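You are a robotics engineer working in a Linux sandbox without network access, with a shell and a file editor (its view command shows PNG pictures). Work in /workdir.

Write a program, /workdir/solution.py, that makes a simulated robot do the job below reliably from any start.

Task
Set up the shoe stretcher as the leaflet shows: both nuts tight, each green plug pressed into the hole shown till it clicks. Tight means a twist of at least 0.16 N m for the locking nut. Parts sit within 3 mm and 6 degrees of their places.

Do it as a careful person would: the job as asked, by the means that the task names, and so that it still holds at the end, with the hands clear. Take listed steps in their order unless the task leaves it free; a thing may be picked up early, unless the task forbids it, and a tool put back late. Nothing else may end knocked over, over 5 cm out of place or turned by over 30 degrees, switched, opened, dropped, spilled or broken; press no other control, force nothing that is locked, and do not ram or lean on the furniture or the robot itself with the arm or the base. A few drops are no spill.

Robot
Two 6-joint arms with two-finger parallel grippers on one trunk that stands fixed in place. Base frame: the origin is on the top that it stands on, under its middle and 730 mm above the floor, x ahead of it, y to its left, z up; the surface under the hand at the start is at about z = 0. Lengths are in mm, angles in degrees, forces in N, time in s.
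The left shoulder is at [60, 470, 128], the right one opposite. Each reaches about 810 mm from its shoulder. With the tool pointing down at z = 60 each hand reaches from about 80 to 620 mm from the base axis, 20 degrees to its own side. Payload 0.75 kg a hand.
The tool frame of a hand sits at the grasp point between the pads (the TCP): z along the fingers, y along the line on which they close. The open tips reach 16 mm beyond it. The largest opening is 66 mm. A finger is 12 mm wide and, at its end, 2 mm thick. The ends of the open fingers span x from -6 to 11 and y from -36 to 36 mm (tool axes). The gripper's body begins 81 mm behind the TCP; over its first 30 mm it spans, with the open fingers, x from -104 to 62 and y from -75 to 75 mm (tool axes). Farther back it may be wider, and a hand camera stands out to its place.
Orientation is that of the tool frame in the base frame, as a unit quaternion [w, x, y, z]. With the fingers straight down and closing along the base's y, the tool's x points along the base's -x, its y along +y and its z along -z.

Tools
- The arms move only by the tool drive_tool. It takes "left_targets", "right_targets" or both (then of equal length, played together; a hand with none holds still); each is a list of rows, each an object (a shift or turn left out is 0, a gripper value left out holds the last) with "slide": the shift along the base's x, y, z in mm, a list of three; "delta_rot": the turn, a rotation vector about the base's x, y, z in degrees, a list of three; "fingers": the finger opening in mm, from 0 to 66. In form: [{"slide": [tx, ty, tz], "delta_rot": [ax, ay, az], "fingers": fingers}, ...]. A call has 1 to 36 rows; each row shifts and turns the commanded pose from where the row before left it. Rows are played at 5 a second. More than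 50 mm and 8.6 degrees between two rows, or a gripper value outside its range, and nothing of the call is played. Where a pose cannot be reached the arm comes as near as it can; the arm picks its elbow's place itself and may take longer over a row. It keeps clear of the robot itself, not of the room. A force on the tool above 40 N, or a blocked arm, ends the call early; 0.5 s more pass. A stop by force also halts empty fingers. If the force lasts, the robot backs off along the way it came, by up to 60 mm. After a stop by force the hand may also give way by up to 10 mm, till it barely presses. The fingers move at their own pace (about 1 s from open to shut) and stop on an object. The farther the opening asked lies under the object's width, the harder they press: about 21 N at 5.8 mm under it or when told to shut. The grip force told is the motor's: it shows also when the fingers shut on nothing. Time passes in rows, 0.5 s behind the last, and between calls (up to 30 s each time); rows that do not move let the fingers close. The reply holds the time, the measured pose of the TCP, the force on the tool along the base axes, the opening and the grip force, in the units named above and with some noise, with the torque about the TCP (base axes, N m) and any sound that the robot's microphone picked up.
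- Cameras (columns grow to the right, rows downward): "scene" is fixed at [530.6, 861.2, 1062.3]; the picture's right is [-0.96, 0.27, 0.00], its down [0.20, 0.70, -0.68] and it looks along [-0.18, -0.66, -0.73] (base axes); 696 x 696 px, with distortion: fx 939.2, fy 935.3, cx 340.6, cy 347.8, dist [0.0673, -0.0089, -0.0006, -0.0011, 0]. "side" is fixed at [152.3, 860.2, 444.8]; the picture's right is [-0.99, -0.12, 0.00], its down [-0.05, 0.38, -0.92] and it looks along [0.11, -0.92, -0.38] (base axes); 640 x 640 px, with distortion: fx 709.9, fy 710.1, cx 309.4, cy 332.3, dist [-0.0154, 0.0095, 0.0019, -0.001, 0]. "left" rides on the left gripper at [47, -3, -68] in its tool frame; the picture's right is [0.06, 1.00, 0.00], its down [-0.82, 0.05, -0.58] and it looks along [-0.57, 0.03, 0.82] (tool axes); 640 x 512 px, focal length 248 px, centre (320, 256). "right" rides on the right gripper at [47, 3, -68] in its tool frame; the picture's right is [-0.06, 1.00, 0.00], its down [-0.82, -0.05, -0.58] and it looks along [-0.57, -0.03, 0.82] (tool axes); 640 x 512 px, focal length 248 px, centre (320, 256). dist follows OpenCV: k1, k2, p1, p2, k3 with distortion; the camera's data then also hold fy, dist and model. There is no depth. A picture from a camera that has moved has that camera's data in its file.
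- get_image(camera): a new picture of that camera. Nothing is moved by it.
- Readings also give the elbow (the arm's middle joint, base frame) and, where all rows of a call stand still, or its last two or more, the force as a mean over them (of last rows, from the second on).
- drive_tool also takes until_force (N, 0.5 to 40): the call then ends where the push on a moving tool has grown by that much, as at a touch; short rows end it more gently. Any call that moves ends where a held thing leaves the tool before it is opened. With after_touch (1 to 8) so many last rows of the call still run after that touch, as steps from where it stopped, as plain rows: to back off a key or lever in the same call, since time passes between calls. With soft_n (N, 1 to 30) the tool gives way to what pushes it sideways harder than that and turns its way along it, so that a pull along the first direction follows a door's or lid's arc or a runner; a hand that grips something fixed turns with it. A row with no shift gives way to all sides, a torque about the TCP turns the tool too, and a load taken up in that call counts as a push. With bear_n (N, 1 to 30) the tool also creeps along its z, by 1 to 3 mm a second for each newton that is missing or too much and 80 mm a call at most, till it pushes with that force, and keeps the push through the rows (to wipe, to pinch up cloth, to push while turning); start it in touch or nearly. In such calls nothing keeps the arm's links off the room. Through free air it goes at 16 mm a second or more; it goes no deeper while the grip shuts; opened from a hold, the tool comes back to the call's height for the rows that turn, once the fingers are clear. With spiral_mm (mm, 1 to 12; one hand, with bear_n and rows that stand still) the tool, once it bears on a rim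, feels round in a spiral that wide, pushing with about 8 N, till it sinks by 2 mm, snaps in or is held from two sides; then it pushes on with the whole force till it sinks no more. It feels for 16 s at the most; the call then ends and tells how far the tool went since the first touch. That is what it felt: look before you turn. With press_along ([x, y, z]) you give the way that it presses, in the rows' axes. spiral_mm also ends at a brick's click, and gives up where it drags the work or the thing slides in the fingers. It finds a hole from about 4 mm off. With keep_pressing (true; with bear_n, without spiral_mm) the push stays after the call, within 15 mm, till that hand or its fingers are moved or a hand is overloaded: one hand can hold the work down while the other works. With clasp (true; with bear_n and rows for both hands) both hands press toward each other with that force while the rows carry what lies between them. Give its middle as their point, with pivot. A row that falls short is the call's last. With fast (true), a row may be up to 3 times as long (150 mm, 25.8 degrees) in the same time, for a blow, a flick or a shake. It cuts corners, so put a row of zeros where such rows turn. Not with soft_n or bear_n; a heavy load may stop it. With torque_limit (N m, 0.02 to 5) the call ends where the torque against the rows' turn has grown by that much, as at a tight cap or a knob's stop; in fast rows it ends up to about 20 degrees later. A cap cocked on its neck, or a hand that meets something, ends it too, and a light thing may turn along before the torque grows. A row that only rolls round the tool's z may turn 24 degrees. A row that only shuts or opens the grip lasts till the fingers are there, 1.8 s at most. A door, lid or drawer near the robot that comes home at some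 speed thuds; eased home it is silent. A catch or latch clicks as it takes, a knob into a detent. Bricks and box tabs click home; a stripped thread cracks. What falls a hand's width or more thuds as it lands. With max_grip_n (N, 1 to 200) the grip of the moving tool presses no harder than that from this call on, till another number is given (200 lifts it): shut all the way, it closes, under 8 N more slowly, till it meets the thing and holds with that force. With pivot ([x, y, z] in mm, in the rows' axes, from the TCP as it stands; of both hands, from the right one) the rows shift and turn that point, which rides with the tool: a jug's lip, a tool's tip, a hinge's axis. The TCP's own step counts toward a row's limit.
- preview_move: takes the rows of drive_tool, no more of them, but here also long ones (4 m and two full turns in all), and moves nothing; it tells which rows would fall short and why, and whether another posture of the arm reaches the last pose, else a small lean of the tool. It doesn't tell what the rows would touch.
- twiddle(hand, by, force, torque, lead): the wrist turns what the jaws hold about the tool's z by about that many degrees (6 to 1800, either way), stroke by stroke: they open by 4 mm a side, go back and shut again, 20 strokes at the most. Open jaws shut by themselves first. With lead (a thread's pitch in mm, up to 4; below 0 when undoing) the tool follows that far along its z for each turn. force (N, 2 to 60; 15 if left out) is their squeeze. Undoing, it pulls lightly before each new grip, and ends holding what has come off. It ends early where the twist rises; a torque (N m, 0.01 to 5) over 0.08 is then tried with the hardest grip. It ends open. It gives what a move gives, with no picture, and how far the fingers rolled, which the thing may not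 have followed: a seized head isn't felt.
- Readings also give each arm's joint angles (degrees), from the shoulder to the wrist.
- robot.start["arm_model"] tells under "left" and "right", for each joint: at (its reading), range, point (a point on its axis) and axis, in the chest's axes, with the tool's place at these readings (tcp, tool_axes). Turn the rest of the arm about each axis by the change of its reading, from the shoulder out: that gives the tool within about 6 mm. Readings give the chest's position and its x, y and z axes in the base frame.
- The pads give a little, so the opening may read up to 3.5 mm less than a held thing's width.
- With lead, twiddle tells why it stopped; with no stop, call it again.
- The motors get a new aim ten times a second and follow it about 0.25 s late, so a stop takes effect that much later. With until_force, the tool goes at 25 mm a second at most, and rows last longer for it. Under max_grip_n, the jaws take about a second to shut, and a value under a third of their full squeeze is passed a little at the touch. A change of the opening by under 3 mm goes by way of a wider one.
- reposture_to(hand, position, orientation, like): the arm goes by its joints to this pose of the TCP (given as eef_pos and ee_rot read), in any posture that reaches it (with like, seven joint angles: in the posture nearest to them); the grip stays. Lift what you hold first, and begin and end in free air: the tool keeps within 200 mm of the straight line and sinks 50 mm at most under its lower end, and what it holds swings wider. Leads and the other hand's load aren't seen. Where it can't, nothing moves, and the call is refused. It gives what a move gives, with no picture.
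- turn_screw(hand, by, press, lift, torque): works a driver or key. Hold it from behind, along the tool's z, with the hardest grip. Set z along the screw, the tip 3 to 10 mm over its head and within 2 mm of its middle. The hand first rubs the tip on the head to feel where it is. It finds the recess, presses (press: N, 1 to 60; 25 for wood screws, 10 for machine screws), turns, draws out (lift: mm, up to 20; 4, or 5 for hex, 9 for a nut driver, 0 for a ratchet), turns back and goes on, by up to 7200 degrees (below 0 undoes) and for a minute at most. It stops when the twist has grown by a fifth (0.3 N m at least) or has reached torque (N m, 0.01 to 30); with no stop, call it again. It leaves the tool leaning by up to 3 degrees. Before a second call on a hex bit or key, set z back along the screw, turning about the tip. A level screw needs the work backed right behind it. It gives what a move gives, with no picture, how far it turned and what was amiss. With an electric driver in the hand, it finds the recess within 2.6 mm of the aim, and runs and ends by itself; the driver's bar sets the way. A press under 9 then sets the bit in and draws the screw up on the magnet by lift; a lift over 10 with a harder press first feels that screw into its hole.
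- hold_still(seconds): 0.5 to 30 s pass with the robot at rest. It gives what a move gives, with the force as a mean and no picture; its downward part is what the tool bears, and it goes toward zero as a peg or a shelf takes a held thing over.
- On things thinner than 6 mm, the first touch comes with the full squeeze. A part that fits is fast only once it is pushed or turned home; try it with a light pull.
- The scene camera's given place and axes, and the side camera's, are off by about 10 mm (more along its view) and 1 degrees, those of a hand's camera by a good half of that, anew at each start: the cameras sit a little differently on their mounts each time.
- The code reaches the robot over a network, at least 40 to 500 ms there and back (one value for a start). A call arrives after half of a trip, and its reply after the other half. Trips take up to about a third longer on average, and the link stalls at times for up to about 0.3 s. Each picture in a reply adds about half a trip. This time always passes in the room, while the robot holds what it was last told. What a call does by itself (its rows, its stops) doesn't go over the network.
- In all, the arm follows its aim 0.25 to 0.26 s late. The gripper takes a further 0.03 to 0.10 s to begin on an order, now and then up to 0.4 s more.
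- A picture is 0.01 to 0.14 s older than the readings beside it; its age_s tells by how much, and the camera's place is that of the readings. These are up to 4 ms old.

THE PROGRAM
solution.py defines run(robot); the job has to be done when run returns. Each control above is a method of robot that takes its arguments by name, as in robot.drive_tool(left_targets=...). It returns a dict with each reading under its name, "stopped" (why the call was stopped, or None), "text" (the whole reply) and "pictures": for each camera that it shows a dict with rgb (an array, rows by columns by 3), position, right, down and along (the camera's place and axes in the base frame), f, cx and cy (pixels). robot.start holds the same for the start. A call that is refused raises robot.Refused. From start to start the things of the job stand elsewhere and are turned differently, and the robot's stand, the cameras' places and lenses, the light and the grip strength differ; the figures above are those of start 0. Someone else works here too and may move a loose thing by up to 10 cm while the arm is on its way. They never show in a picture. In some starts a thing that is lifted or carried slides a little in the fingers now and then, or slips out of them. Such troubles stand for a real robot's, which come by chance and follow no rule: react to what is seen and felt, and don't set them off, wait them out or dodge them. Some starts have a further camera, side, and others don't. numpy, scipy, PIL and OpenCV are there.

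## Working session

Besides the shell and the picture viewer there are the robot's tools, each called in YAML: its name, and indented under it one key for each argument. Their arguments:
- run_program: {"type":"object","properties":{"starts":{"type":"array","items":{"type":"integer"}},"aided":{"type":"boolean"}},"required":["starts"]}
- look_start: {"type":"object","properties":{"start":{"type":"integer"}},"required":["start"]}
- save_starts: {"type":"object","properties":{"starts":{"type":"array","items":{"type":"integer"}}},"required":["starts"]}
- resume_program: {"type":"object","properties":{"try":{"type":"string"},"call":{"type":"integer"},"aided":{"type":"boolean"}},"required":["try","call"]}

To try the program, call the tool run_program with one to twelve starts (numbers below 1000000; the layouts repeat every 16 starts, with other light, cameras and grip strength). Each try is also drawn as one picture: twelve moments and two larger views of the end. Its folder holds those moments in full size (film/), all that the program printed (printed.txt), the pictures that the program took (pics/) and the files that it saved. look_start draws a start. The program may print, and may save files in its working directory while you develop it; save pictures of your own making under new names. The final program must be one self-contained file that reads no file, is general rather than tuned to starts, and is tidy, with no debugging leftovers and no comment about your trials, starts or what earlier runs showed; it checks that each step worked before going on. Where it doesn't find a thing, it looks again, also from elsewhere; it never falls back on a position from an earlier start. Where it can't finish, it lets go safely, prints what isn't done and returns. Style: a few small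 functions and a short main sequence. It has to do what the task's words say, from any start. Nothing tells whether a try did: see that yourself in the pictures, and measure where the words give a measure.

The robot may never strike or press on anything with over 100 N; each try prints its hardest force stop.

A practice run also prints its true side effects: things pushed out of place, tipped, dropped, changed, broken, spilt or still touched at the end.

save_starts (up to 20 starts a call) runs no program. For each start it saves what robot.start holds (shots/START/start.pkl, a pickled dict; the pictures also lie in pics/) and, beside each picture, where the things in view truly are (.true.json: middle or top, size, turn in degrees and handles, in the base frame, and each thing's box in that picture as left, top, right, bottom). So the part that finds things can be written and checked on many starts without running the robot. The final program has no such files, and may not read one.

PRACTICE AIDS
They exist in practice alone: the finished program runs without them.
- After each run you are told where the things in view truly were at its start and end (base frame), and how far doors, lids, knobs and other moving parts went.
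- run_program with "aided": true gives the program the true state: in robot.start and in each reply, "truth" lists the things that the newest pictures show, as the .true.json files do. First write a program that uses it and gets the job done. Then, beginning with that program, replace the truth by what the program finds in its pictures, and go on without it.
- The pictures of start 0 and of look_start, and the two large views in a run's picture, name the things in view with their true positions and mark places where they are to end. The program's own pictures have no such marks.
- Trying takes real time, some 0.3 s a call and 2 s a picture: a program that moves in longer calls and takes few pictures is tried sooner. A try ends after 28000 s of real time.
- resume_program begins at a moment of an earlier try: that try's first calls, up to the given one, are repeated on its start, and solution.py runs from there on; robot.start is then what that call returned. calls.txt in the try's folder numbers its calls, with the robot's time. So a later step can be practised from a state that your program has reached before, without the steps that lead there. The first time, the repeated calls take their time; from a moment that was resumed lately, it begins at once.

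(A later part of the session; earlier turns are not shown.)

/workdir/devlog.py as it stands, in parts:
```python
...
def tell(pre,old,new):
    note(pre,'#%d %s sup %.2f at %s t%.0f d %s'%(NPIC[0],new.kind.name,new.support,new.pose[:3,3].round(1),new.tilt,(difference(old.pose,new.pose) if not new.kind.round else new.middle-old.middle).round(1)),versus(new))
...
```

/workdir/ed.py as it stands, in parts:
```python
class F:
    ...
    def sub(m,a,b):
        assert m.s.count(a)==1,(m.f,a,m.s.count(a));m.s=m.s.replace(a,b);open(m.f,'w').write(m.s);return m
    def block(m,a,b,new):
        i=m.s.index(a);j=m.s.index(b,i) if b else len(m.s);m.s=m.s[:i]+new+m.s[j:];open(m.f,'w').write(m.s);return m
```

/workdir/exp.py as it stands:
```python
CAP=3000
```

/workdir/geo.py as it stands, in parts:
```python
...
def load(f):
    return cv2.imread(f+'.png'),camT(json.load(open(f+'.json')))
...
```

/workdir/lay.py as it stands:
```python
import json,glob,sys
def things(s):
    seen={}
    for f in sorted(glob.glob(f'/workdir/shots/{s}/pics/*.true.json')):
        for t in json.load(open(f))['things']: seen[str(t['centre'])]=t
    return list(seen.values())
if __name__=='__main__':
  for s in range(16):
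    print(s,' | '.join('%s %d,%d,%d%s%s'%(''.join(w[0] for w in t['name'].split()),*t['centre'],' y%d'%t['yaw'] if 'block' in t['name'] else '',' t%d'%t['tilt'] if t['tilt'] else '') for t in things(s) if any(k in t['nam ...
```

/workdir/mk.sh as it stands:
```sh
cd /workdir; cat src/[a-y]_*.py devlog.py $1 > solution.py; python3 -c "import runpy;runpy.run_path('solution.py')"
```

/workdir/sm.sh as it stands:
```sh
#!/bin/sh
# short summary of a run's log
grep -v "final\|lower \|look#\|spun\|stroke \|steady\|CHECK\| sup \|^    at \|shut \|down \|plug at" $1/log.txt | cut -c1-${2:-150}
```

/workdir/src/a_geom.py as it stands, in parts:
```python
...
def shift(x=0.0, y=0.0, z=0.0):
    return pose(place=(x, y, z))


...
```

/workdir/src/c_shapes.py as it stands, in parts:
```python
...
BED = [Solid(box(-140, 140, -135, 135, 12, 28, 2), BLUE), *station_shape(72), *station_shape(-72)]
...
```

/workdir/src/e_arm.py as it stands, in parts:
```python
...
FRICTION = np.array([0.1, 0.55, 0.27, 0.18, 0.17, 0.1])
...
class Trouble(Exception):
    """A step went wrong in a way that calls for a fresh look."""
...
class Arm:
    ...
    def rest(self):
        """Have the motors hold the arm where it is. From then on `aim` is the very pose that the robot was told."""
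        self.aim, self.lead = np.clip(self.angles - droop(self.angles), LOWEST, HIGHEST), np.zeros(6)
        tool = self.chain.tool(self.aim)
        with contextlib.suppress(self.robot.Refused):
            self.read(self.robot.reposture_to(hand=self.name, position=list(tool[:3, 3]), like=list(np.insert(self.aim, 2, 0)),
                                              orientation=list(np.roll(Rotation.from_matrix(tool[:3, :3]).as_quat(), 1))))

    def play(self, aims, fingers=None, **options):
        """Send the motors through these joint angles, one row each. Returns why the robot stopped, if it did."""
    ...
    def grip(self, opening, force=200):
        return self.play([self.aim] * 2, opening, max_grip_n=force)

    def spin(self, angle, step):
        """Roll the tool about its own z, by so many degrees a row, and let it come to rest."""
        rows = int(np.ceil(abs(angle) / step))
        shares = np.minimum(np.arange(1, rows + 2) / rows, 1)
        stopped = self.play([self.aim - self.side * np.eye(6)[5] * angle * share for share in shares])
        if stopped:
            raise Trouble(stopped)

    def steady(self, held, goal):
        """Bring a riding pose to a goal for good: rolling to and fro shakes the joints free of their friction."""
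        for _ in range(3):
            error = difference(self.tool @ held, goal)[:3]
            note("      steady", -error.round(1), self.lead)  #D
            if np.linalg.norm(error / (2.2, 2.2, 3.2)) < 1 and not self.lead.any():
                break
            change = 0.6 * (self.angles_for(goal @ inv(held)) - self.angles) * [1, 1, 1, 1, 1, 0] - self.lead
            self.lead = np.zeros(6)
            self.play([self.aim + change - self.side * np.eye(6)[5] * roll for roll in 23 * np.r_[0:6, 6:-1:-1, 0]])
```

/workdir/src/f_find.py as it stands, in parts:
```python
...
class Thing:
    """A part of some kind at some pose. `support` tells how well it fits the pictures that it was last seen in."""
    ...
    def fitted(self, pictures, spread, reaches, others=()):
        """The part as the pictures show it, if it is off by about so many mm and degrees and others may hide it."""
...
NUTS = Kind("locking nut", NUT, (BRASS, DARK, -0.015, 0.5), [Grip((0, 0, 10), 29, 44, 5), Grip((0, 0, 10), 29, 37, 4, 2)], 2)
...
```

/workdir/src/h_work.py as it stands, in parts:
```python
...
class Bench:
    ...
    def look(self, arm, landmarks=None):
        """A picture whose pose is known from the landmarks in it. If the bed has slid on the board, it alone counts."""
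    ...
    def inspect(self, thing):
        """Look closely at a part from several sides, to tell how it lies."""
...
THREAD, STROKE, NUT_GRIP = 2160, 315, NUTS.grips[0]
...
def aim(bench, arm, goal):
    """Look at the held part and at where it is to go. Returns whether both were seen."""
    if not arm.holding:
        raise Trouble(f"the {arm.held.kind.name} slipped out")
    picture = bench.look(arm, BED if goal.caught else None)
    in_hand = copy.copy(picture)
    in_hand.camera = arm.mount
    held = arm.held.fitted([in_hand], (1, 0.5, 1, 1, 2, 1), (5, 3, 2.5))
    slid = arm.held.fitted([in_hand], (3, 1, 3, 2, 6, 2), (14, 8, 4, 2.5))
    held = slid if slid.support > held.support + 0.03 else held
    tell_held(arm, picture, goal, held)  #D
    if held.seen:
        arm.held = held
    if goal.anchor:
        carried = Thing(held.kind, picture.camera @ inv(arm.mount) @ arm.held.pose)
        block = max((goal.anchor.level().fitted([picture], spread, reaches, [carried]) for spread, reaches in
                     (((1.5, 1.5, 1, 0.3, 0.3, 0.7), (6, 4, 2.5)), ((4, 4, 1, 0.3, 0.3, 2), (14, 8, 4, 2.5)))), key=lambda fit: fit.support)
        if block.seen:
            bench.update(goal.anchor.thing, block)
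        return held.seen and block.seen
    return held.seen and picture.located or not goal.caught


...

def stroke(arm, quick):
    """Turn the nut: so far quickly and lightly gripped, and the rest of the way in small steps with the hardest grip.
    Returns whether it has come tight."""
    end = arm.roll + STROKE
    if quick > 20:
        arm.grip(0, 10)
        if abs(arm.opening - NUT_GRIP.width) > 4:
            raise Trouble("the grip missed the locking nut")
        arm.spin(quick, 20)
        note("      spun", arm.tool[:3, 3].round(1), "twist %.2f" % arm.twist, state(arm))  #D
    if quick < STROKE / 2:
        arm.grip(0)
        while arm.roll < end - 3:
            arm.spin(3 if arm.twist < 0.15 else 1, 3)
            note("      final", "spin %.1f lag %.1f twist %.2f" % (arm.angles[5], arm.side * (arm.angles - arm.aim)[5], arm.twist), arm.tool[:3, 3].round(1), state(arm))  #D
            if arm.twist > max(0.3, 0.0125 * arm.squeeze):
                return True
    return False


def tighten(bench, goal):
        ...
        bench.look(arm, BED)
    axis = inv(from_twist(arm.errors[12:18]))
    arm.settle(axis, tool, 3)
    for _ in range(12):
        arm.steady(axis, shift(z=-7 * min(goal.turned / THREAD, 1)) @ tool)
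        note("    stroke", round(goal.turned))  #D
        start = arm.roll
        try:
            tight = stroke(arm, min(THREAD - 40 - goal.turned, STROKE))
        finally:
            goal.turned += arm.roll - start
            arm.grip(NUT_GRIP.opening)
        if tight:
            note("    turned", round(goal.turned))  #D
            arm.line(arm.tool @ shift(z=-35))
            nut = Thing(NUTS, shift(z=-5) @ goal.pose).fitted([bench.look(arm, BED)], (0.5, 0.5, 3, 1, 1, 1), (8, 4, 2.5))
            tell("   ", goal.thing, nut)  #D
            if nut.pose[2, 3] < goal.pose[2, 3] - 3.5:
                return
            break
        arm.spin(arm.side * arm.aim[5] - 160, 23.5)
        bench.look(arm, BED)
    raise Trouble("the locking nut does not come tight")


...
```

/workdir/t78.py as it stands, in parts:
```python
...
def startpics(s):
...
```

```bash
cd /workdir && (python3 t78.py $(seq 218 257) > o0.txt & python3 t78.py $(seq 258 297) > o1.txt; wait); cat > t79.py <<'EOF'
from t78 import *
S=sorted(int(f[6:-4]) for f in glob.glob('tmp/sp*.pkl'));rows=[]
for s in S:
    P,things=startpics(s);st=pickle.load(open(f'shots/{s}/start.pkl','rb'))
    for name in ('left','right'):
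        raw=st['pictures'][name]['rgb'];clip=(raw>=253).any(2).mean()
        g=raw[...,1].astype(np.float32);noise=np.median(abs(cv2.Laplacian(g,-1)))
        rows.append((s,name[0],round(float(clip),3),P[name].gain if name in P else None,round(float(noise),1)))
print('not located',[(r[0],r[1]) for r in rows if r[3] is None],len(rows))
for r in sorted(rows,key=lambda r:-r[2])[:16]: print(r)
G=[r for r in rows if r[3] is not None]
print('dark');[print(r) for r in sorted(G,key=lambda r:-r[3].mean())[:6]]
print('cast');[print(r) for r in sorted(G,key=lambda r:-np.ptp(np.log(r[3])))[:8]]
print('noise');[print(r) for r in sorted(G,key=lambda r:-r[4]*r[3].mean())[:6]]
EOF
python3 t79.py
```

```text
not located [(13, 'l'), (96, 'r'), (204, 'l'), (208, 'r'), (219, 'r'), (221, 'l'), (237, 'l'), (249, 'l'), (269, 'l'), (280, 'r'), (283, 'r'), (285, 'l'), (287, 'l'), (294, 'r')] 232
(251, 'l', 0.246, array([0.76, 0.78, 0.83]), 3.0)
(100, 'l', 0.243, array([0.75, 0.73, 0.77]), 3.0)
(96, 'r', 0.113, None, 3.0)
(200, 'l', 0.099, array([0.84, 1.02, 1.1 ]), 3.0)
(202, 'r', 0.094, array([0.85, 0.88, 0.87]), 3.0)
(214, 'r', 0.085, array([0.89, 0.95, 1.  ]), 3.0)
(257, 'r', 0.081, array([0.77, 0.81, 0.82]), 4.0)
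(250, 'r', 0.08, array([0.88, 0.93, 0.99]), 3.0)
(292, 'l', 0.063, array([0.9 , 0.95, 1.06]), 4.0)
(240, 'r', 0.058, array([0.8 , 0.82, 0.82]), 3.0)
(244, 'l', 0.052, array([0.89, 0.84, 0.81]), 3.0)
(272, 'r', 0.041, array([0.84, 0.84, 0.84]), 3.0)
(241, 'l', 0.037, array([0.82, 0.87, 0.89]), 3.0)
(206, 'r', 0.031, array([0.77, 0.77, 0.81]), 3.0)
(15, 'r', 0.03, array([0.84, 0.81, 0.77]), 3.0)
(270, 'r', 0.029, array([0.76, 0.77, 0.79]), 3.0)
dark
(236, 'l', 0.0, array([1.38, 1.49, 1.6 ]), 3.0)
(6, 'l', 0.0, array([1.29, 1.35, 1.49]), 3.0)
(273, 'l', 0.0, array([1.28, 1.33, 1.51]), 3.0)
(242, 'r', 0.0, array([1.34, 1.36, 1.39]), 3.0)
(233, 'l', 0.0, array([1.27, 1.33, 1.41]), 3.0)
(205, 'r', 0.0, array([1.37, 1.34, 1.29]), 3.0)
cast
(210, 'r', 0.011, array([1.35, 0.97, 0.8 ]), 3.0)
(200, 'l', 0.099, array([0.84, 1.02, 1.1 ]), 3.0)
(209, 'l', 0.015, array([0.87, 0.99, 1.15]), 3.0)
(264, 'l', 0.002, array([1.08, 1.24, 1.4 ]), 3.0)
(250, 'l', 0.0, array([0.94, 1.04, 1.16]), 3.0)
(263, 'l', 0.0, array([1.11, 1.24, 1.35]), 3.0)
(235, 'r', 0.0, array([1.04, 1.18, 1.24]), 3.0)
(289, 'l', 0.0, array([0.94, 1.01, 1.12]), 3.0)
noise
(236, 'l', 0.0, array([1.38, 1.49, 1.6 ]), 3.0)
(6, 'l', 0.0, array([1.29, 1.35, 1.49]), 3.0)
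(273, 'l', 0.0, array([1.28, 1.33, 1.51]), 3.0)
(242, 'r', 0.0, array([1.34, 1.36, 1.39]), 3.0)
(233, 'l', 0.0, array([1.27, 1.33, 1.41]), 3.0)
(205, 'r', 0.0, array([1.37, 1.34, 1.29]), 3.0)
```

```bash
cd /workdir && python3 - <<'EOF'
from ed import F
f=F('src/e_arm.py')
f.block('    def spin(','    def steady(','''    def spin(self, angle, step, bear=False):
        """Roll the tool about its own z, by so many degrees a row, and let it come to rest.
        If it is to bear down, the shoulder takes up its friction meanwhile, so that the tool cannot drift upward."""
        rows = int(np.ceil(abs(angle) / step))
        aims = np.tile(self.aim, (rows + 1, 1))
        aims[:, 5] -= self.side * angle * np.minimum(np.arange(1, rows + 2) / rows, 1)
        aims[:-1, 1] += bear * FRICTION[1]
        if stopped := self.play(aims):
            raise Trouble(stopped)

''')
f=F('src/h_work.py')
f.sub('''def stroke(arm, quick):
    """Turn the nut: so far quickly and lightly gripped, and the rest of the way in small steps with the hardest grip.
    Returns whether it has come tight."""
    end = arm.roll + STROKE
''','''def stroke(arm, turned):
    """Turn the nut on from so many degrees: quickly and lightly gripped, but near the thread's end in small steps
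    with the hardest grip. Returns whether it has come tight."""
    end, quick = arm.roll + STROKE, min(THREAD - 40 - turned, STROKE)
''')
f.sub("arm.spin(quick, 20)","arm.spin(quick, 20, bear=turned < THREAD / 3)")
f.sub("tight = stroke(arm, min(THREAD - 40 - goal.turned, STROKE))","tight = stroke(arm, goal.turned)")
f.sub('''        arm.spin(arm.side * arm.aim[5] - 160, 23.5)
        bench.look(arm, BED)
''','''        arm.spin(arm.side * arm.aim[5] - 160, 23.5)
        picture = bench.look(arm, BED)
        tell("    onstud", goal.thing, Thing(NUTS, shift(z=-7 * min(goal.turned / THREAD, 1)) @ goal.pose).fitted([picture], (0.5, 0.5, 2, 1, 1, 1), (6, 4, 2.5)))  #D
''')
f=F('src/i_main.py')
f.sub('''                if goal.anchor:
                    bench.inspect(goal.anchor.thing)
''','''                if (touched := (goal.anchor or goal).thing) in bench.things:
                    bench.inspect(touched)
''')
EOF
echo "CAP=760" > exp.py; sh mk.sh exp.py; python3 -c "import solution"
```

```text
(no output)
```

run_program:
  starts: [100,251,200,210,236,96]
  aided: true

```text
start 100: the program crashed; ended at 762 s after 257 calls; force stops 0; side effects: none; picture: runs/034_start100/film.png
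truly, at the start (base frame, mm): long pale toe block middle [380.0, 83.0, 38.0], turned -90.0 degrees; short pale toe block middle [390.0, 162.0, 38.0], turned -90.0 degrees; pale heel block middle [412.0, 250.0, 32.0], turned -90.0 degrees; long dark toe block middle [445.0, -282.0, 38.0], turned -86.0 degrees; short dark toe block middle [141.0, -245.0, 26.0], turned -154.0 degrees; dark heel block middle [412.0, -460.0, 32.0], turned -90.0 degrees; bunion plug middle [204.0, 145.0, 23.0], turned -4.0 degrees; bunion plug middle [144.0, 15.0, 11.0], turned -150.0 degrees; locking nut middle [248.0, 88.0, 20.0], turned 142.0 degrees; bunion plug middle [329.0, -383.0, 23.0], turned -169.0 degrees; bunion plug middle [280.0, -318.0, 23.0], turned 3.0 degrees; locking nut middle [271.0, -452.0, 20.0], turned 28.0 degrees; shoe stretcher bed middle [350.0, -105.0, 53.0], turned -90.0 degrees; cream work board middle [350.0, -105.0, 12.0], turned -90.0 degrees; shoe stretcher leaflet middle [636.0, -76.0, 133.0], turned -90.0 degrees
truly, at the end (base frame, mm): long pale toe block middle [380.0, 83.0, 38.0], turned -90.0 degrees; short pale toe block middle [390.0, 162.0, 38.0], turned -90.0 degrees; pale heel block middle [412.0, 250.0, 32.0], turned -90.0 degrees; long dark toe block middle [445.0, -282.0, 38.0], turned -86.0 degrees; short dark toe block middle [141.0, -245.0, 26.0], turned -154.0 degrees; dark heel block middle [412.0, -460.0, 32.0], turned -90.0 degrees; bunion plug middle [204.0, 145.0, 23.0], turned -4.0 degrees; bunion plug middle [144.0, 15.0, 11.0], turned -150.0 degrees; locking nut middle [248.0, 88.0, 20.0], turned 142.0 degrees; bunion plug middle [329.0, -383.0, 23.0], turned -169.0 degrees; bunion plug middle [280.0, -318.0, 23.0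], turned 3.0 degrees; locking nut middle [271.0, -452.0, 20.0], turned 28.0 degrees; shoe stretcher bed middle [350.0, -105.0, 53.0], turned -90.0 degrees; cream work board middle [350.0, -105.0, 12.0], turned -90.0 degrees
Traceback (most recent call last):
  File "solution.py", line 1560, in run
    achieve(bench, goals)
    ~~~~~~~^^^^^^^^^^^^^^
  File "solution.py", line 1529, in achieve
    advance(bench, goal, goals)
    ~~~~~~~^^^^^^^^^^^^^^^^^^^^
  File "solution.py", line 1492, in advance
    return bench.survey()
           ~~~~~~~~~~~~^^
  File "solution.py", line 1185, in survey
    pictures.append(self.view(arm, tool))
                    ~~~~~~~~~^^^^^^^^^^^
  File "solution.py", line 1143, in view
    self.travel(arm, tool, 66)
    ~~~~~~~~~~~^^^^^^^^^^^^^^^
  File "solution.py", line 1118, in travel
    stopped = stopped or arm.swing_to(ends[1], fingers=opening) or rises[1] > 2 and arm.line(goal)
                         ~~~~~~~~~~~~^^^^^^^^^^^^^^^^^^^^^^^^^^
  File "solution.py", line 636, in swing_to
    return self.follow(np.linspace(self.angles, self.angles_for(goal), 4)[1:], **options)
           ~~~~~~~~~~~^^^^^^^^^^^^^^^^^^^^^^^^^^^^^^^^^^^^^^^^^^^^^^^^^^^^^^^^^^^^^^^^^^^
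  File "solution.py", line 622, in follow
    stopped = self.play(aims + aims[-1:] * int(length[-1] > 0.5), **options)
  File "solution.py", line 594, in play
    reply = self.robot.drive_tool(**{self.name + "_targets": rows}, **options)
  File "solution.py", line 1609, in call
    if m.t>CAP or os.path.exists('/workdir/STOP'): raise TimeoutError('dev cap')
                                                   ^^^^^^^^^^^^^^^^^^^^^^^^^^^^^
TimeoutError: dev cap

start 251: the program ran to its end; ended at 471 s after 174 calls; force stops 0; side effects: none; picture: runs/034_start251/film.png
truly, at the start (base frame, mm): long pale toe block middle [380.0, 133.0, 38.0], turned -90.0 degrees; short pale toe block middle [154.0, -75.0, 26.0], turned -16.0 degrees; pale heel block middle [412.0, 300.0, 32.0], turned -90.0 degrees; long dark toe block middle [380.0, -243.0, 38.0], turned -90.0 degrees; short dark toe block middle [390.0, -322.0, 38.0], turned -90.0 degrees; dark heel block middle [412.0, -410.0, 32.0], turned -90.0 degrees; bunion plug middle [148.0, 116.0, 11.0], turned -89.0 degrees; bunion plug middle [258.0, 149.0, 23.0], turned 119.0 degrees; locking nut middle [155.0, 47.0, 8.0], turned -3.0 degrees; bunion plug middle [243.0, -423.0, 23.0], turned 20.0 degrees; bunion plug middle [129.0, -289.0, 9.0], turned -128.0 degrees; locking nut middle [333.0, -376.0, 20.0], turned 92.0 degrees; shoe stretcher bed middle [350.0, -55.0, 53.0], turned -90.0 degrees; cream work board middle [350.0, -55.0, 12.0], turned -90.0 degrees; shoe stretcher leaflet middle [638.0, -47.0, 133.0], turned -91.0 degrees
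truly, at the end (base frame, mm): long pale toe block middle [380.0, 133.0, 38.0], turned -90.0 degrees; short pale toe block middle [154.0, -75.0, 26.0], turned -16.0 degrees; pale heel block middle [412.0, 300.0, 32.0], turned -90.0 degrees; long dark toe block middle [380.0, -243.0, 38.0], turned -90.0 degrees; short dark toe block middle [390.0, -322.0, 38.0], turned -90.0 degrees; dark heel block middle [412.0, -410.0, 32.0], turned -90.0 degrees; bunion plug middle [148.0, 116.0, 11.0], turned -89.0 degrees; bunion plug middle [258.0, 149.0, 23.0], turned 119.0 degrees; locking nut middle [155.0, 47.0, 8.0], turned -3.0 degrees; bunion plug middle [243.0, -423.0, 23.0], turned 20.0 degrees; bunion plug middle [129.0, -289.0, 9.0], turned -128.0 degrees; locking nut middle [333.0, -376.0, 20.0], turned 92.0 degrees
Giving up: the pale heel block cannot be fitted
Not done: pale heel block, dark heel block, locking nut, locking nut, long pale toe block, short pale toe block, long dark toe block, short dark toe block, plug, plug, plug, plug

start 200: the program crashed; ended at 763 s after 452 calls; force stops 0; side effects: none; picture: runs/034_start200/film.png
truly, at the start (base frame, mm): long pale toe block middle [380.0, 133.0, 38.0], turned -90.0 degrees; short pale toe block middle [146.0, 40.0, 26.0], turned -9.0 degrees; pale heel block middle [412.0, 300.0, 32.0], turned -90.0 degrees; long dark toe block middle [380.0, -243.0, 38.0], turned -90.0 degrees; short dark toe block middle [390.0, -322.0, 38.0], turned -90.0 degrees; dark heel block middle [412.0, -410.0, 32.0], turned -90.0 degrees; bunion plug middle [155.0, -47.0, 11.0], turned 82.0 degrees; bunion plug middle [494.0, 318.0, 23.0], turned 136.0 degrees; locking nut middle [481.0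, 245.0, 20.0], turned -44.0 degrees; bunion plug middle [161.0, -172.0, 11.0], turned -145.0 degrees; bunion plug middle [293.0, -501.0, 11.0], turned -76.0 degrees; locking nut middle [234.0, -246.0, 20.0], turned -52.0 degrees; shoe stretcher bed middle [350.0, -55.0, 53.0], turned -90.0 degrees; cream work board middle [350.0, -55.0, 12.0], turned -90.0 degrees; shoe stretcher leaflet middle [638.0, -29.0, 133.0], turned -91.0 degrees
truly, at the end (base frame, mm): long pale toe block middle [380.0, 133.0, 38.0], turned -90.0 degrees; short pale toe block middle [146.0, 40.0, 26.0], turned -9.0 degrees; pale heel block middle [446.0, 18.0, 60.0], turned -90.0 degrees; long dark toe block middle [380.0, -243.0, 38.0], turned -90.0 degrees; short dark toe block middle [390.0, -322.0, 38.0], turned -90.0 degrees; dark heel block middle [447.0, -126.0, 60.0], turned -90.0 degrees; bunion plug middle [155.0, -47.0, 11.0], turned 82.0 degrees; bunion plug middle [494.0, 318.0, 23.0], turned 136.0 degrees; locking nut middle [481.0, 245.0, 20.0], turned -44.0 degrees; bunion plug middle [161.0, -172.0, 11.0], turned -145.0 degrees; bunion plug middle [293.0, -501.0, 11.0], turned -76.0 degrees; locking nut middle [445.0, -126.0, 96.0], turned -63.0 degrees; shoe stretcher bed middle [350.0, -55.0, 53.0], turned -90.0 degrees; cream work board middle [350.0, -55.0, 12.0], turned -90.0 degrees; shoe stretcher leaflet middle [638.0, -29.0, 133.0], turned -91.0 degrees
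Traceback (most recent call last):
  File "solution.py", line 1560, in run
    achieve(bench, goals)
    ~~~~~~~^^^^^^^^^^^^^^
  File "solution.py", line 1529, in achieve
    advance(bench, goal, goals)
    ~~~~~~~^^^^^^^^^^^^^^^^^^^^
  File "solution.py", line 1501, in advance
    (tighten if goal.kind is NUTS else press)(bench, goal)
    ~~~~~~~~~~~~~~~~~~~~~~~~~~~~~~~~~~~~~~~~~^^^^^^^^^^^^^
  File "solution.py", line 1395, in tighten
    bench.travel(arm, tool @ shift(z=-30) @ turn(Z, roll), NUT_GRIP.opening)
    ~~~~~~~~~~~~^^^^^^^^^^^^^^^^^^^^^^^^^^^^^^^^^^^^^^^^^^^^^^^^^^^^^^^^^^^^
  File "solution.py", line 1118, in travel
    stopped = stopped or arm.swing_to(ends[1], fingers=opening) or rises[1] > 2 and arm.line(goal)
                         ~~~~~~~~~~~~^^^^^^^^^^^^^^^^^^^^^^^^^^
  File "solution.py", line 636, in swing_to
    return self.follow(np.linspace(self.angles, self.angles_for(goal), 4)[1:], **options)
           ~~~~~~~~~~~^^^^^^^^^^^^^^^^^^^^^^^^^^^^^^^^^^^^^^^^^^^^^^^^^^^^^^^^^^^^^^^^^^^
  File "solution.py", line 622, in follow
    stopped = self.play(aims + aims[-1:] * int(length[-1] > 0.5), **options)
  File "solution.py", line 594, in play
    reply = self.robot.drive_tool(**{self.name + "_targets": rows}, **options)
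  File "solution.py", line 1609, in call
    if m.t>CAP or os.path.exists('/workdir/STOP'): raise TimeoutError('dev cap')
                                                   ^^^^^^^^^^^^^^^^^^^^^^^^^^^^^
TimeoutError: dev cap

start 210: the program crashed; ended at 761 s after 465 calls; force stops 0; side effects: none; picture: runs/034_start210/film.png
truly, at the start (base frame, mm): long pale toe block middle [380.0, 183.0, 38.0], turned -90.0 degrees; short pale toe block middle [390.0, 262.0, 38.0], turned -90.0 degrees; pale heel block middle [412.0, 350.0, 32.0], turned -90.0 degrees; long dark toe block middle [380.0, -193.0, 38.0], turned -90.0 degrees; short dark toe block middle [390.0, -272.0, 38.0], turned -90.0 degrees; dark heel block middle [412.0, -360.0, 32.0], turned -90.0 degrees; bunion plug middle [148.0, 259.0, 11.0], turned 152.0 degrees; bunion plug middle [154.0, 77.0, 11.0], turned 34.0 degrees; locking nut middle [208.0, 224.0, 20.0], turned 4.0 degrees; bunion plug middle [238.0, -347.0, 23.0], turned 122.0 degrees; bunion plug middle [293.0, -350.0, 23.0], turned 70.0 degrees; locking nut middle [142.0, -192.0, 8.0], turned -130.0 degrees; shoe stretcher bed middle [350.0, -5.0, 53.0], turned -90.0 degrees; cream work board middle [350.0, -5.0, 12.0], turned -90.0 degrees; shoe stretcher leaflet middle [620.0, 90.0, 133.0], turned -90.0 degrees
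truly, at the end (base frame, mm): long pale toe block middle [380.0, 183.0, 38.0], turned -90.0 degrees; short pale toe block middle [390.0, 262.0, 38.0], turned -90.0 degrees; pale heel block middle [447.0, 67.0, 60.0], turned -90.0 degrees; long dark toe block middle [380.0, -193.0, 38.0], turned -90.0 degrees; short dark toe block middle [390.0, -272.0, 38.0], turned -90.0 degrees; dark heel block middle [447.0, -77.0, 60.0], turned -89.0 degrees; bunion plug middle [148.0, 259.0, 11.0], turned 152.0 degrees; bunion plug middle [154.0, 77.0, 11.0], turned 34.0 degrees; locking nut middle [208.0, 224.0, 20.0], turned 4.0 degrees; bunion plug middle [238.0, -347.0, 23.0], turned 122.0 degrees; bunion plug middle [293.0, -350.0, 23.0], turned 70.0 degrees; locking nut middle [445.0, -77.0, 96.0], turned -136.0 degrees; shoe stretcher bed middle [350.0, -5.0, 53.0], turned -90.0 degrees; cream work board middle [350.0, -5.0, 12.0], turned -90.0 degrees; shoe stretcher leaflet middle [620.0, 90.0, 133.0], turned -90.0 degrees; red work board middle [480.0, -5.0, -228.0], turned -90.0 degrees
Traceback (most recent call last):
  File "solution.py", line 1560, in run
    achieve(bench, goals)
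    ~~~~~~~^^^^^^^^^^^^^^
  File "solution.py", line 1523, in achieve
    recover(bench)
    ~~~~~~~^^^^^^^
  File "solution.py", line 1356, in recover
    arm.line(arm.tool @ shift(z=-40), 0.5)
    ~~~~~~~~^^^^^^^^^^^^^^^^^^^^^^^^^^^^^^
  File "solution.py", line 632, in line
    return self.follow(self.angles_for(np.array([moved(start, step * k / count) for k in range(1, count + 1)])), pace, **options)
           ~~~~~~~~~~~^^^^^^^^^^^^^^^^^^^^^^^^^^^^^^^^^^^^^^^^^^^^^^^^^^^^^^^^^^^^^^^^^^^^^^^^^^^^^^^^^^^^^^^^^^^^^^^^^^^^^^^^^^^
  File "solution.py", line 622, in follow
    stopped = self.play(aims + aims[-1:] * int(length[-1] > 0.5), **options)
  File "solution.py", line 594, in play
    reply = self.robot.drive_tool(**{self.name + "_targets": rows}, **options)
  File "solution.py", line 1609, in call
    if m.t>CAP or os.path.exists('/workdir/STOP'): raise TimeoutError('dev cap')
                                                   ^^^^^^^^^^^^^^^^^^^^^^^^^^^^^
TimeoutError: dev cap

start 236: the program crashed; ended at 761 s after 409 calls; force stops 0; side effects: none; picture: runs/034_start236/film.png
truly, at the start (base frame, mm): long pale toe block middle [380.0, 133.0, 38.0], turned -90.0 degrees; short pale toe block middle [390.0, 212.0, 38.0], turned -90.0 degrees; pale heel block middle [412.0, 300.0, 32.0], turned -90.0 degrees; long dark toe block middle [380.0, -243.0, 38.0], turned -90.0 degrees; short dark toe block middle [501.0, -346.0, 38.0], turned 9.0 degrees; dark heel block middle [412.0, -410.0, 32.0], turned -90.0 degrees; bunion plug middle [245.0, 113.0, 23.0], turned 14.0 degrees; bunion plug middle [164.0, 176.0, 11.0], turned 95.0 degrees; locking nut middle [177.0, 129.0, 14.0], turned 87.0 degrees; bunion plug middle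 [427.0, -494.0, 11.0], turned -121.0 degrees; bunion plug middle [245.0, -392.0, 23.0], turned 56.0 degrees; locking nut middle [341.0, -443.0, 20.0], turned -118.0 degrees; shoe stretcher bed middle [350.0, -55.0, 53.0], turned -90.0 degrees; cream work board middle [350.0, -55.0, 12.0], turned -90.0 degrees; shoe stretcher leaflet middle [625.0, -49.0, 133.0], turned -90.0 degrees
truly, at the end (base frame, mm): long pale toe block middle [380.0, 133.0, 38.0], turned -90.0 degrees; short pale toe block middle [390.0, 212.0, 38.0], turned -90.0 degrees; pale heel block middle [448.0, 17.0, 60.0], turned -90.0 degrees; long dark toe block middle [380.0, -243.0, 38.0], turned -90.0 degrees; short dark toe block middle [501.0, -346.0, 38.0], turned 9.0 degrees; dark heel block middle [447.0, -126.0, 60.0], turned -90.0 degrees; bunion plug middle [245.0, 113.0, 23.0], turned 14.0 degrees; bunion plug middle [164.0, 176.0, 11.0], turned 95.0 degrees; locking nut middle [177.0, 129.0, 14.0], turned 87.0 degrees; bunion plug middle [427.0, -494.0, 11.0], turned -121.0 degrees; bunion plug middle [245.0, -392.0, 23.0], turned 56.0 degrees; locking nut middle [445.0, -127.0, 96.0], turned -157.0 degrees; shoe stretcher bed middle [350.0, -55.0, 53.0], turned -90.0 degrees; cream work board middle [350.0, -55.0, 12.0], turned -90.0 degrees; shoe stretcher leaflet middle [625.0, -49.0, 133.0], turned -90.0 degrees
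Traceback (most recent call last):
  File "solution.py", line 1560, in run
    achieve(bench, goals)
    ~~~~~~~^^^^^^^^^^^^^^
  File "solution.py", line 1529, in achieve
    advance(bench, goal, goals)
    ~~~~~~~^^^^^^^^^^^^^^^^^^^^
  File "solution.py", line 1501, in advance
    (tighten if goal.kind is NUTS else press)(bench, goal)
    ~~~~~~~~~~~~~~~~~~~~~~~~~~~~~~~~~~~~~~~~~^^^^^^^^^^^^^
  File "solution.py", line 1401, in tighten
    arm.steady(axis, shift(z=-7 * min(goal.turned / THREAD, 1)) @ tool)
    ~~~~~~~~~~^^^^^^^^^^^^^^^^^^^^^^^^^^^^^^^^^^^^^^^^^^^^^^^^^^^^^^^^^
  File "solution.py", line 701, in steady
    self.play([self.aim + change - self.side * np.eye(6)[5] * roll for roll in 23 * np.r_[0:6, 6:-1:-1, 0]])
    ~~~~~~~~~^^^^^^^^^^^^^^^^^^^^^^^^^^^^^^^^^^^^^^^^^^^^^^^^^^^^^^^^^^^^^^^^^^^^^^^^^^^^^^^^^^^^^^^^^^^^^^^
  File "solution.py", line 594, in play
    reply = self.robot.drive_tool(**{self.name + "_targets": rows}, **options)
  File "solution.py", line 1609, in call
    if m.t>CAP or os.path.exists('/workdir/STOP'): raise TimeoutError('dev cap')
                                                   ^^^^^^^^^^^^^^^^^^^^^^^^^^^^^
TimeoutError: dev cap

start 96: the program crashed; ended at 761 s after 496 calls; force stops 0; side effects: none; picture: runs/034_start96/film.png
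truly, at the start (base frame, mm): long pale toe block middle [380.0, 133.0, 38.0], turned -90.0 degrees; short pale toe block middle [390.0, 212.0, 38.0], turned -90.0 degrees; pale heel block middle [412.0, 300.0, 32.0], turned -90.0 degrees; long dark toe block middle [139.0, -234.0, 33.0], turned -82.0 degrees; short dark toe block middle [390.0, -322.0, 38.0], turned -90.0 degrees; dark heel block middle [412.0, -410.0, 32.0], turned -90.0 degrees; bunion plug middle [482.0, 210.0, 23.0], turned 95.0 degrees; bunion plug middle [165.0, 186.0, 11.0], turned 116.0 degrees; locking nut middle [180.0, 142.0, 8.0], turned -101.0 degrees; bunion plug middle [491.0, -334.0, 23.0], turned 74.0 degrees; bunion plug middle [415.0, -243.0, 23.0], turned 70.0 degrees; locking nut middle [516.0, -414.0, 14.0], turned 66.0 degrees; shoe stretcher bed middle [350.0, -55.0, 53.0], turned -90.0 degrees; cream work board middle [350.0, -55.0, 12.0], turned -90.0 degrees; shoe stretcher leaflet middle [628.0, -26.0, 133.0], turned -92.0 degrees
truly, at the end (base frame, mm): long pale toe block middle [380.0, 133.0, 38.0], turned -90.0 degrees; short pale toe block middle [390.0, 212.0, 38.0], turned -90.0 degrees; pale heel block middle [447.0, 17.0, 60.0], turned -90.0 degrees; long dark toe block middle [139.0, -234.0, 33.0], turned -82.0 degrees; short dark toe block middle [390.0, -322.0, 38.0], turned -90.0 degrees; dark heel block middle [447.0, -127.0, 60.0], turned -90.0 degrees; bunion plug middle [482.0, 210.0, 23.0], turned 95.0 degrees; locking nut middle [180.0, 142.0, 8.0], turned -101.0 degrees; bunion plug middle [491.0, -334.0, 23.0], turned 74.0 degrees; bunion plug middle [415.0, -243.0, 23.0], turned 71.0 degrees; locking nut middle [445.0, -127.0, 96.0],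 turned -128.0 degrees; shoe stretcher bed middle [350.0, -55.0, 53.0], turned -90.0 degrees; cream work board middle [350.0, -55.0, 12.0], turned -90.0 degrees; shoe stretcher leaflet middle [628.0, -26.0, 133.0], turned -92.0 degrees
Traceback (most recent call last):
  File "solution.py", line 1560, in run
    achieve(bench, goals)
    ~~~~~~~^^^^^^^^^^^^^^
  File "solution.py", line 1523, in achieve
    recover(bench)
    ~~~~~~~^^^^^^^
  File "solution.py", line 1356, in recover
    arm.line(arm.tool @ shift(z=-40), 0.5)
    ~~~~~~~~^^^^^^^^^^^^^^^^^^^^^^^^^^^^^^
  File "solution.py", line 632, in line
    return self.follow(self.angles_for(np.array([moved(start, step * k / count) for k in range(1, count + 1)])), pace, **options)
           ~~~~~~~~~~~^^^^^^^^^^^^^^^^^^^^^^^^^^^^^^^^^^^^^^^^^^^^^^^^^^^^^^^^^^^^^^^^^^^^^^^^^^^^^^^^^^^^^^^^^^^^^^^^^^^^^^^^^^^
  File "solution.py", line 622, in follow
    stopped = self.play(aims + aims[-1:] * int(length[-1] > 0.5), **options)
  File "solution.py", line 594, in play
    reply = self.robot.drive_tool(**{self.name + "_targets": rows}, **options)
  File "solution.py", line 1609, in call
    if m.t>CAP or os.path.exists('/workdir/STOP'): raise TimeoutError('dev cap')
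                                                   ^^^^^^^^^^^^^^^^^^^^^^^^^^^^^
TimeoutError: dev cap
```

```bash
cd /workdir && cat exp.py && ls runs | tail -8 && sh sm.sh runs/034_start200 | head -80
```

```text
CAP=760
028_start98
028_start99
034_start100
034_start200
034_start210
034_start236
034_start251
034_start96
  survey 0 [('dark heel block', 62.0, -356.0, 31.0, 1, 0.91), ('short dark toe block', 40.0, -267.0, 38.0, 0, 0.97), ('long dark toe block', 30.0, -18
  move t85 pale heel block left [ 2.5  0.6  1.8 15.   0. ] [ 62. 355.  31.] -> [95. 72. 40.] tilt 2
      lowered 31.3 open 50.8 grip 33.2 F [1.7 0.  3.4]
    peck (0, 0) gap 31.3 open 50.8 grip 33.2 F [1.7 0.  3.4]
GOAL pale heel block t151
  move t151 dark heel block right [ 0.  0.  0. -0.  0.] [  62. -356.   31.] -> [ 95. -72.  40.] tilt 1
      lowered 32.3 open 50.7 grip 31.8 F [-4.8 -4.3 -0.9]
    peck (0, 0) gap 32.3 open 50.7 grip 31.8 F [-4.8 -4.3 -0.9]
GOAL dark heel block t204
      sunk 0.82 0.67 [0.5 1.1 0.4]
  move t224 locking nut right [ 0.5  0.4  0.  -0.   0. ] [-117. -193.   22.] -> [ 95. -72.  87.] tilt 0
      lowered 2.8 open 26.3 grip 32.7 F [2.3 2.  2.6]
    peck (0, 0) gap 2.8 open 26.3 grip 32.7 F [2.3 2.  2.6]
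  tighten right lean 0 [  40.   35.   60.    4.   86. -160.]
   REFUSED drive_tool row 1 steps farther than a row can; nothing moved
  TROUBLE row 1 steps farther than a row can; nothing moved
      sunk 0.76 0.73 [-4.3  2.3 -5.3]
  tighten right lean 0 [  40.   35.   60.    4.   86. -160.]
   REFUSED drive_tool row 1 steps farther than a row can; nothing moved
  TROUBLE row 1 steps farther than a row can; nothing moved
      sunk 0.79 0.75 [-2.9  2.8 -4.2]
      sunk 0.74 0.76 [ 3.6  2.8 -5.3]
  tighten right lean 0 [  40.   35.   60.    4.   86. -160.]
   REFUSED drive_tool row 1 steps farther than a row can; nothing moved
  TROUBLE row 1 steps farther than a row can; nothing moved
      sunk 0.78 0.75 [-2.8  2.7 -4.1]
      sunk 0.79 0.77 [-3.2  3.1 -4.8]
  tighten right lean 0 [  40.   35.   60.    4.   86. -160.]
   REFUSED drive_tool row 1 steps farther than a row can; nothing moved
  TROUBLE row 1 steps farther than a row can; nothing moved
      sunk 0.79 0.74 [-3.   2.8 -4.2]
      sunk 0.79 0.77 [-3.5  3.2 -5. ]
  tighten right lean 0 [  40.   35.   61.    4.   86. -160.]
   REFUSED drive_tool row 1 steps farther than a row can; nothing moved
  TROUBLE row 1 steps farther than a row can; nothing moved
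      sunk 0.79 0.74 [-3.4  3.1 -4.8]
  tighten right lean 0 [  40.   35.   60.    4.   86. -160.]
   REFUSED drive_tool row 1 steps farther than a row can; nothing moved
  TROUBLE row 1 steps farther than a row can; nothing moved
      sunk 0.78 0.76 [-3.1  2.8 -4.4]
      sunk 0.77 0.78 [-3.2  2.9 -4.7]
  tighten right lean 0 [  40.   35.   60.    4.   86. -160.]
   REFUSED drive_tool row 1 steps farther than a row can; nothing moved
  TROUBLE row 1 steps farther than a row can; nothing moved
      sunk 0.78 0.76 [-3.2  2.8 -4.5]
      sunk 0.79 0.75 [-3.5  3.2 -5.1]
  tighten right lean 0 [  40.   35.   61.    4.   86. -160.]
   REFUSED drive_tool row 1 steps farther than a row can; nothing moved
  TROUBLE row 1 steps farther than a row can; nothing moved
      sunk 0.78 0.75 [-2.8  2.5 -4. ]
      sunk 0.77 0.77 [-3.7  3.3 -5.2]
  tighten right lean 0 [  40.   35.   61.    4.   86. -160.]
   REFUSED drive_tool row 1 steps farther than a row can; nothing moved
  TROUBLE row 1 steps farther than a row can; nothing moved
      sunk 0.79 0.74 [-2.6  2.4 -3.9]
      sunk 0.77 0.76 [-4.   3.5 -5.6]
  tighten right lean 0 [  40.   35.   61.    4.   86. -160.]
   REFUSED drive_tool row 1 steps farther than a row can; nothing moved
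  TROUBLE row 1 steps farther than a row can; nothing moved
      sunk 0.78 0.75 [-2.6  2.3 -3.8]
      sunk 0.77 0.78 [-3.9  3.5 -5.4]
  tighten right lean 0 [  40.   35.   61.    4.   86. -160.]
```

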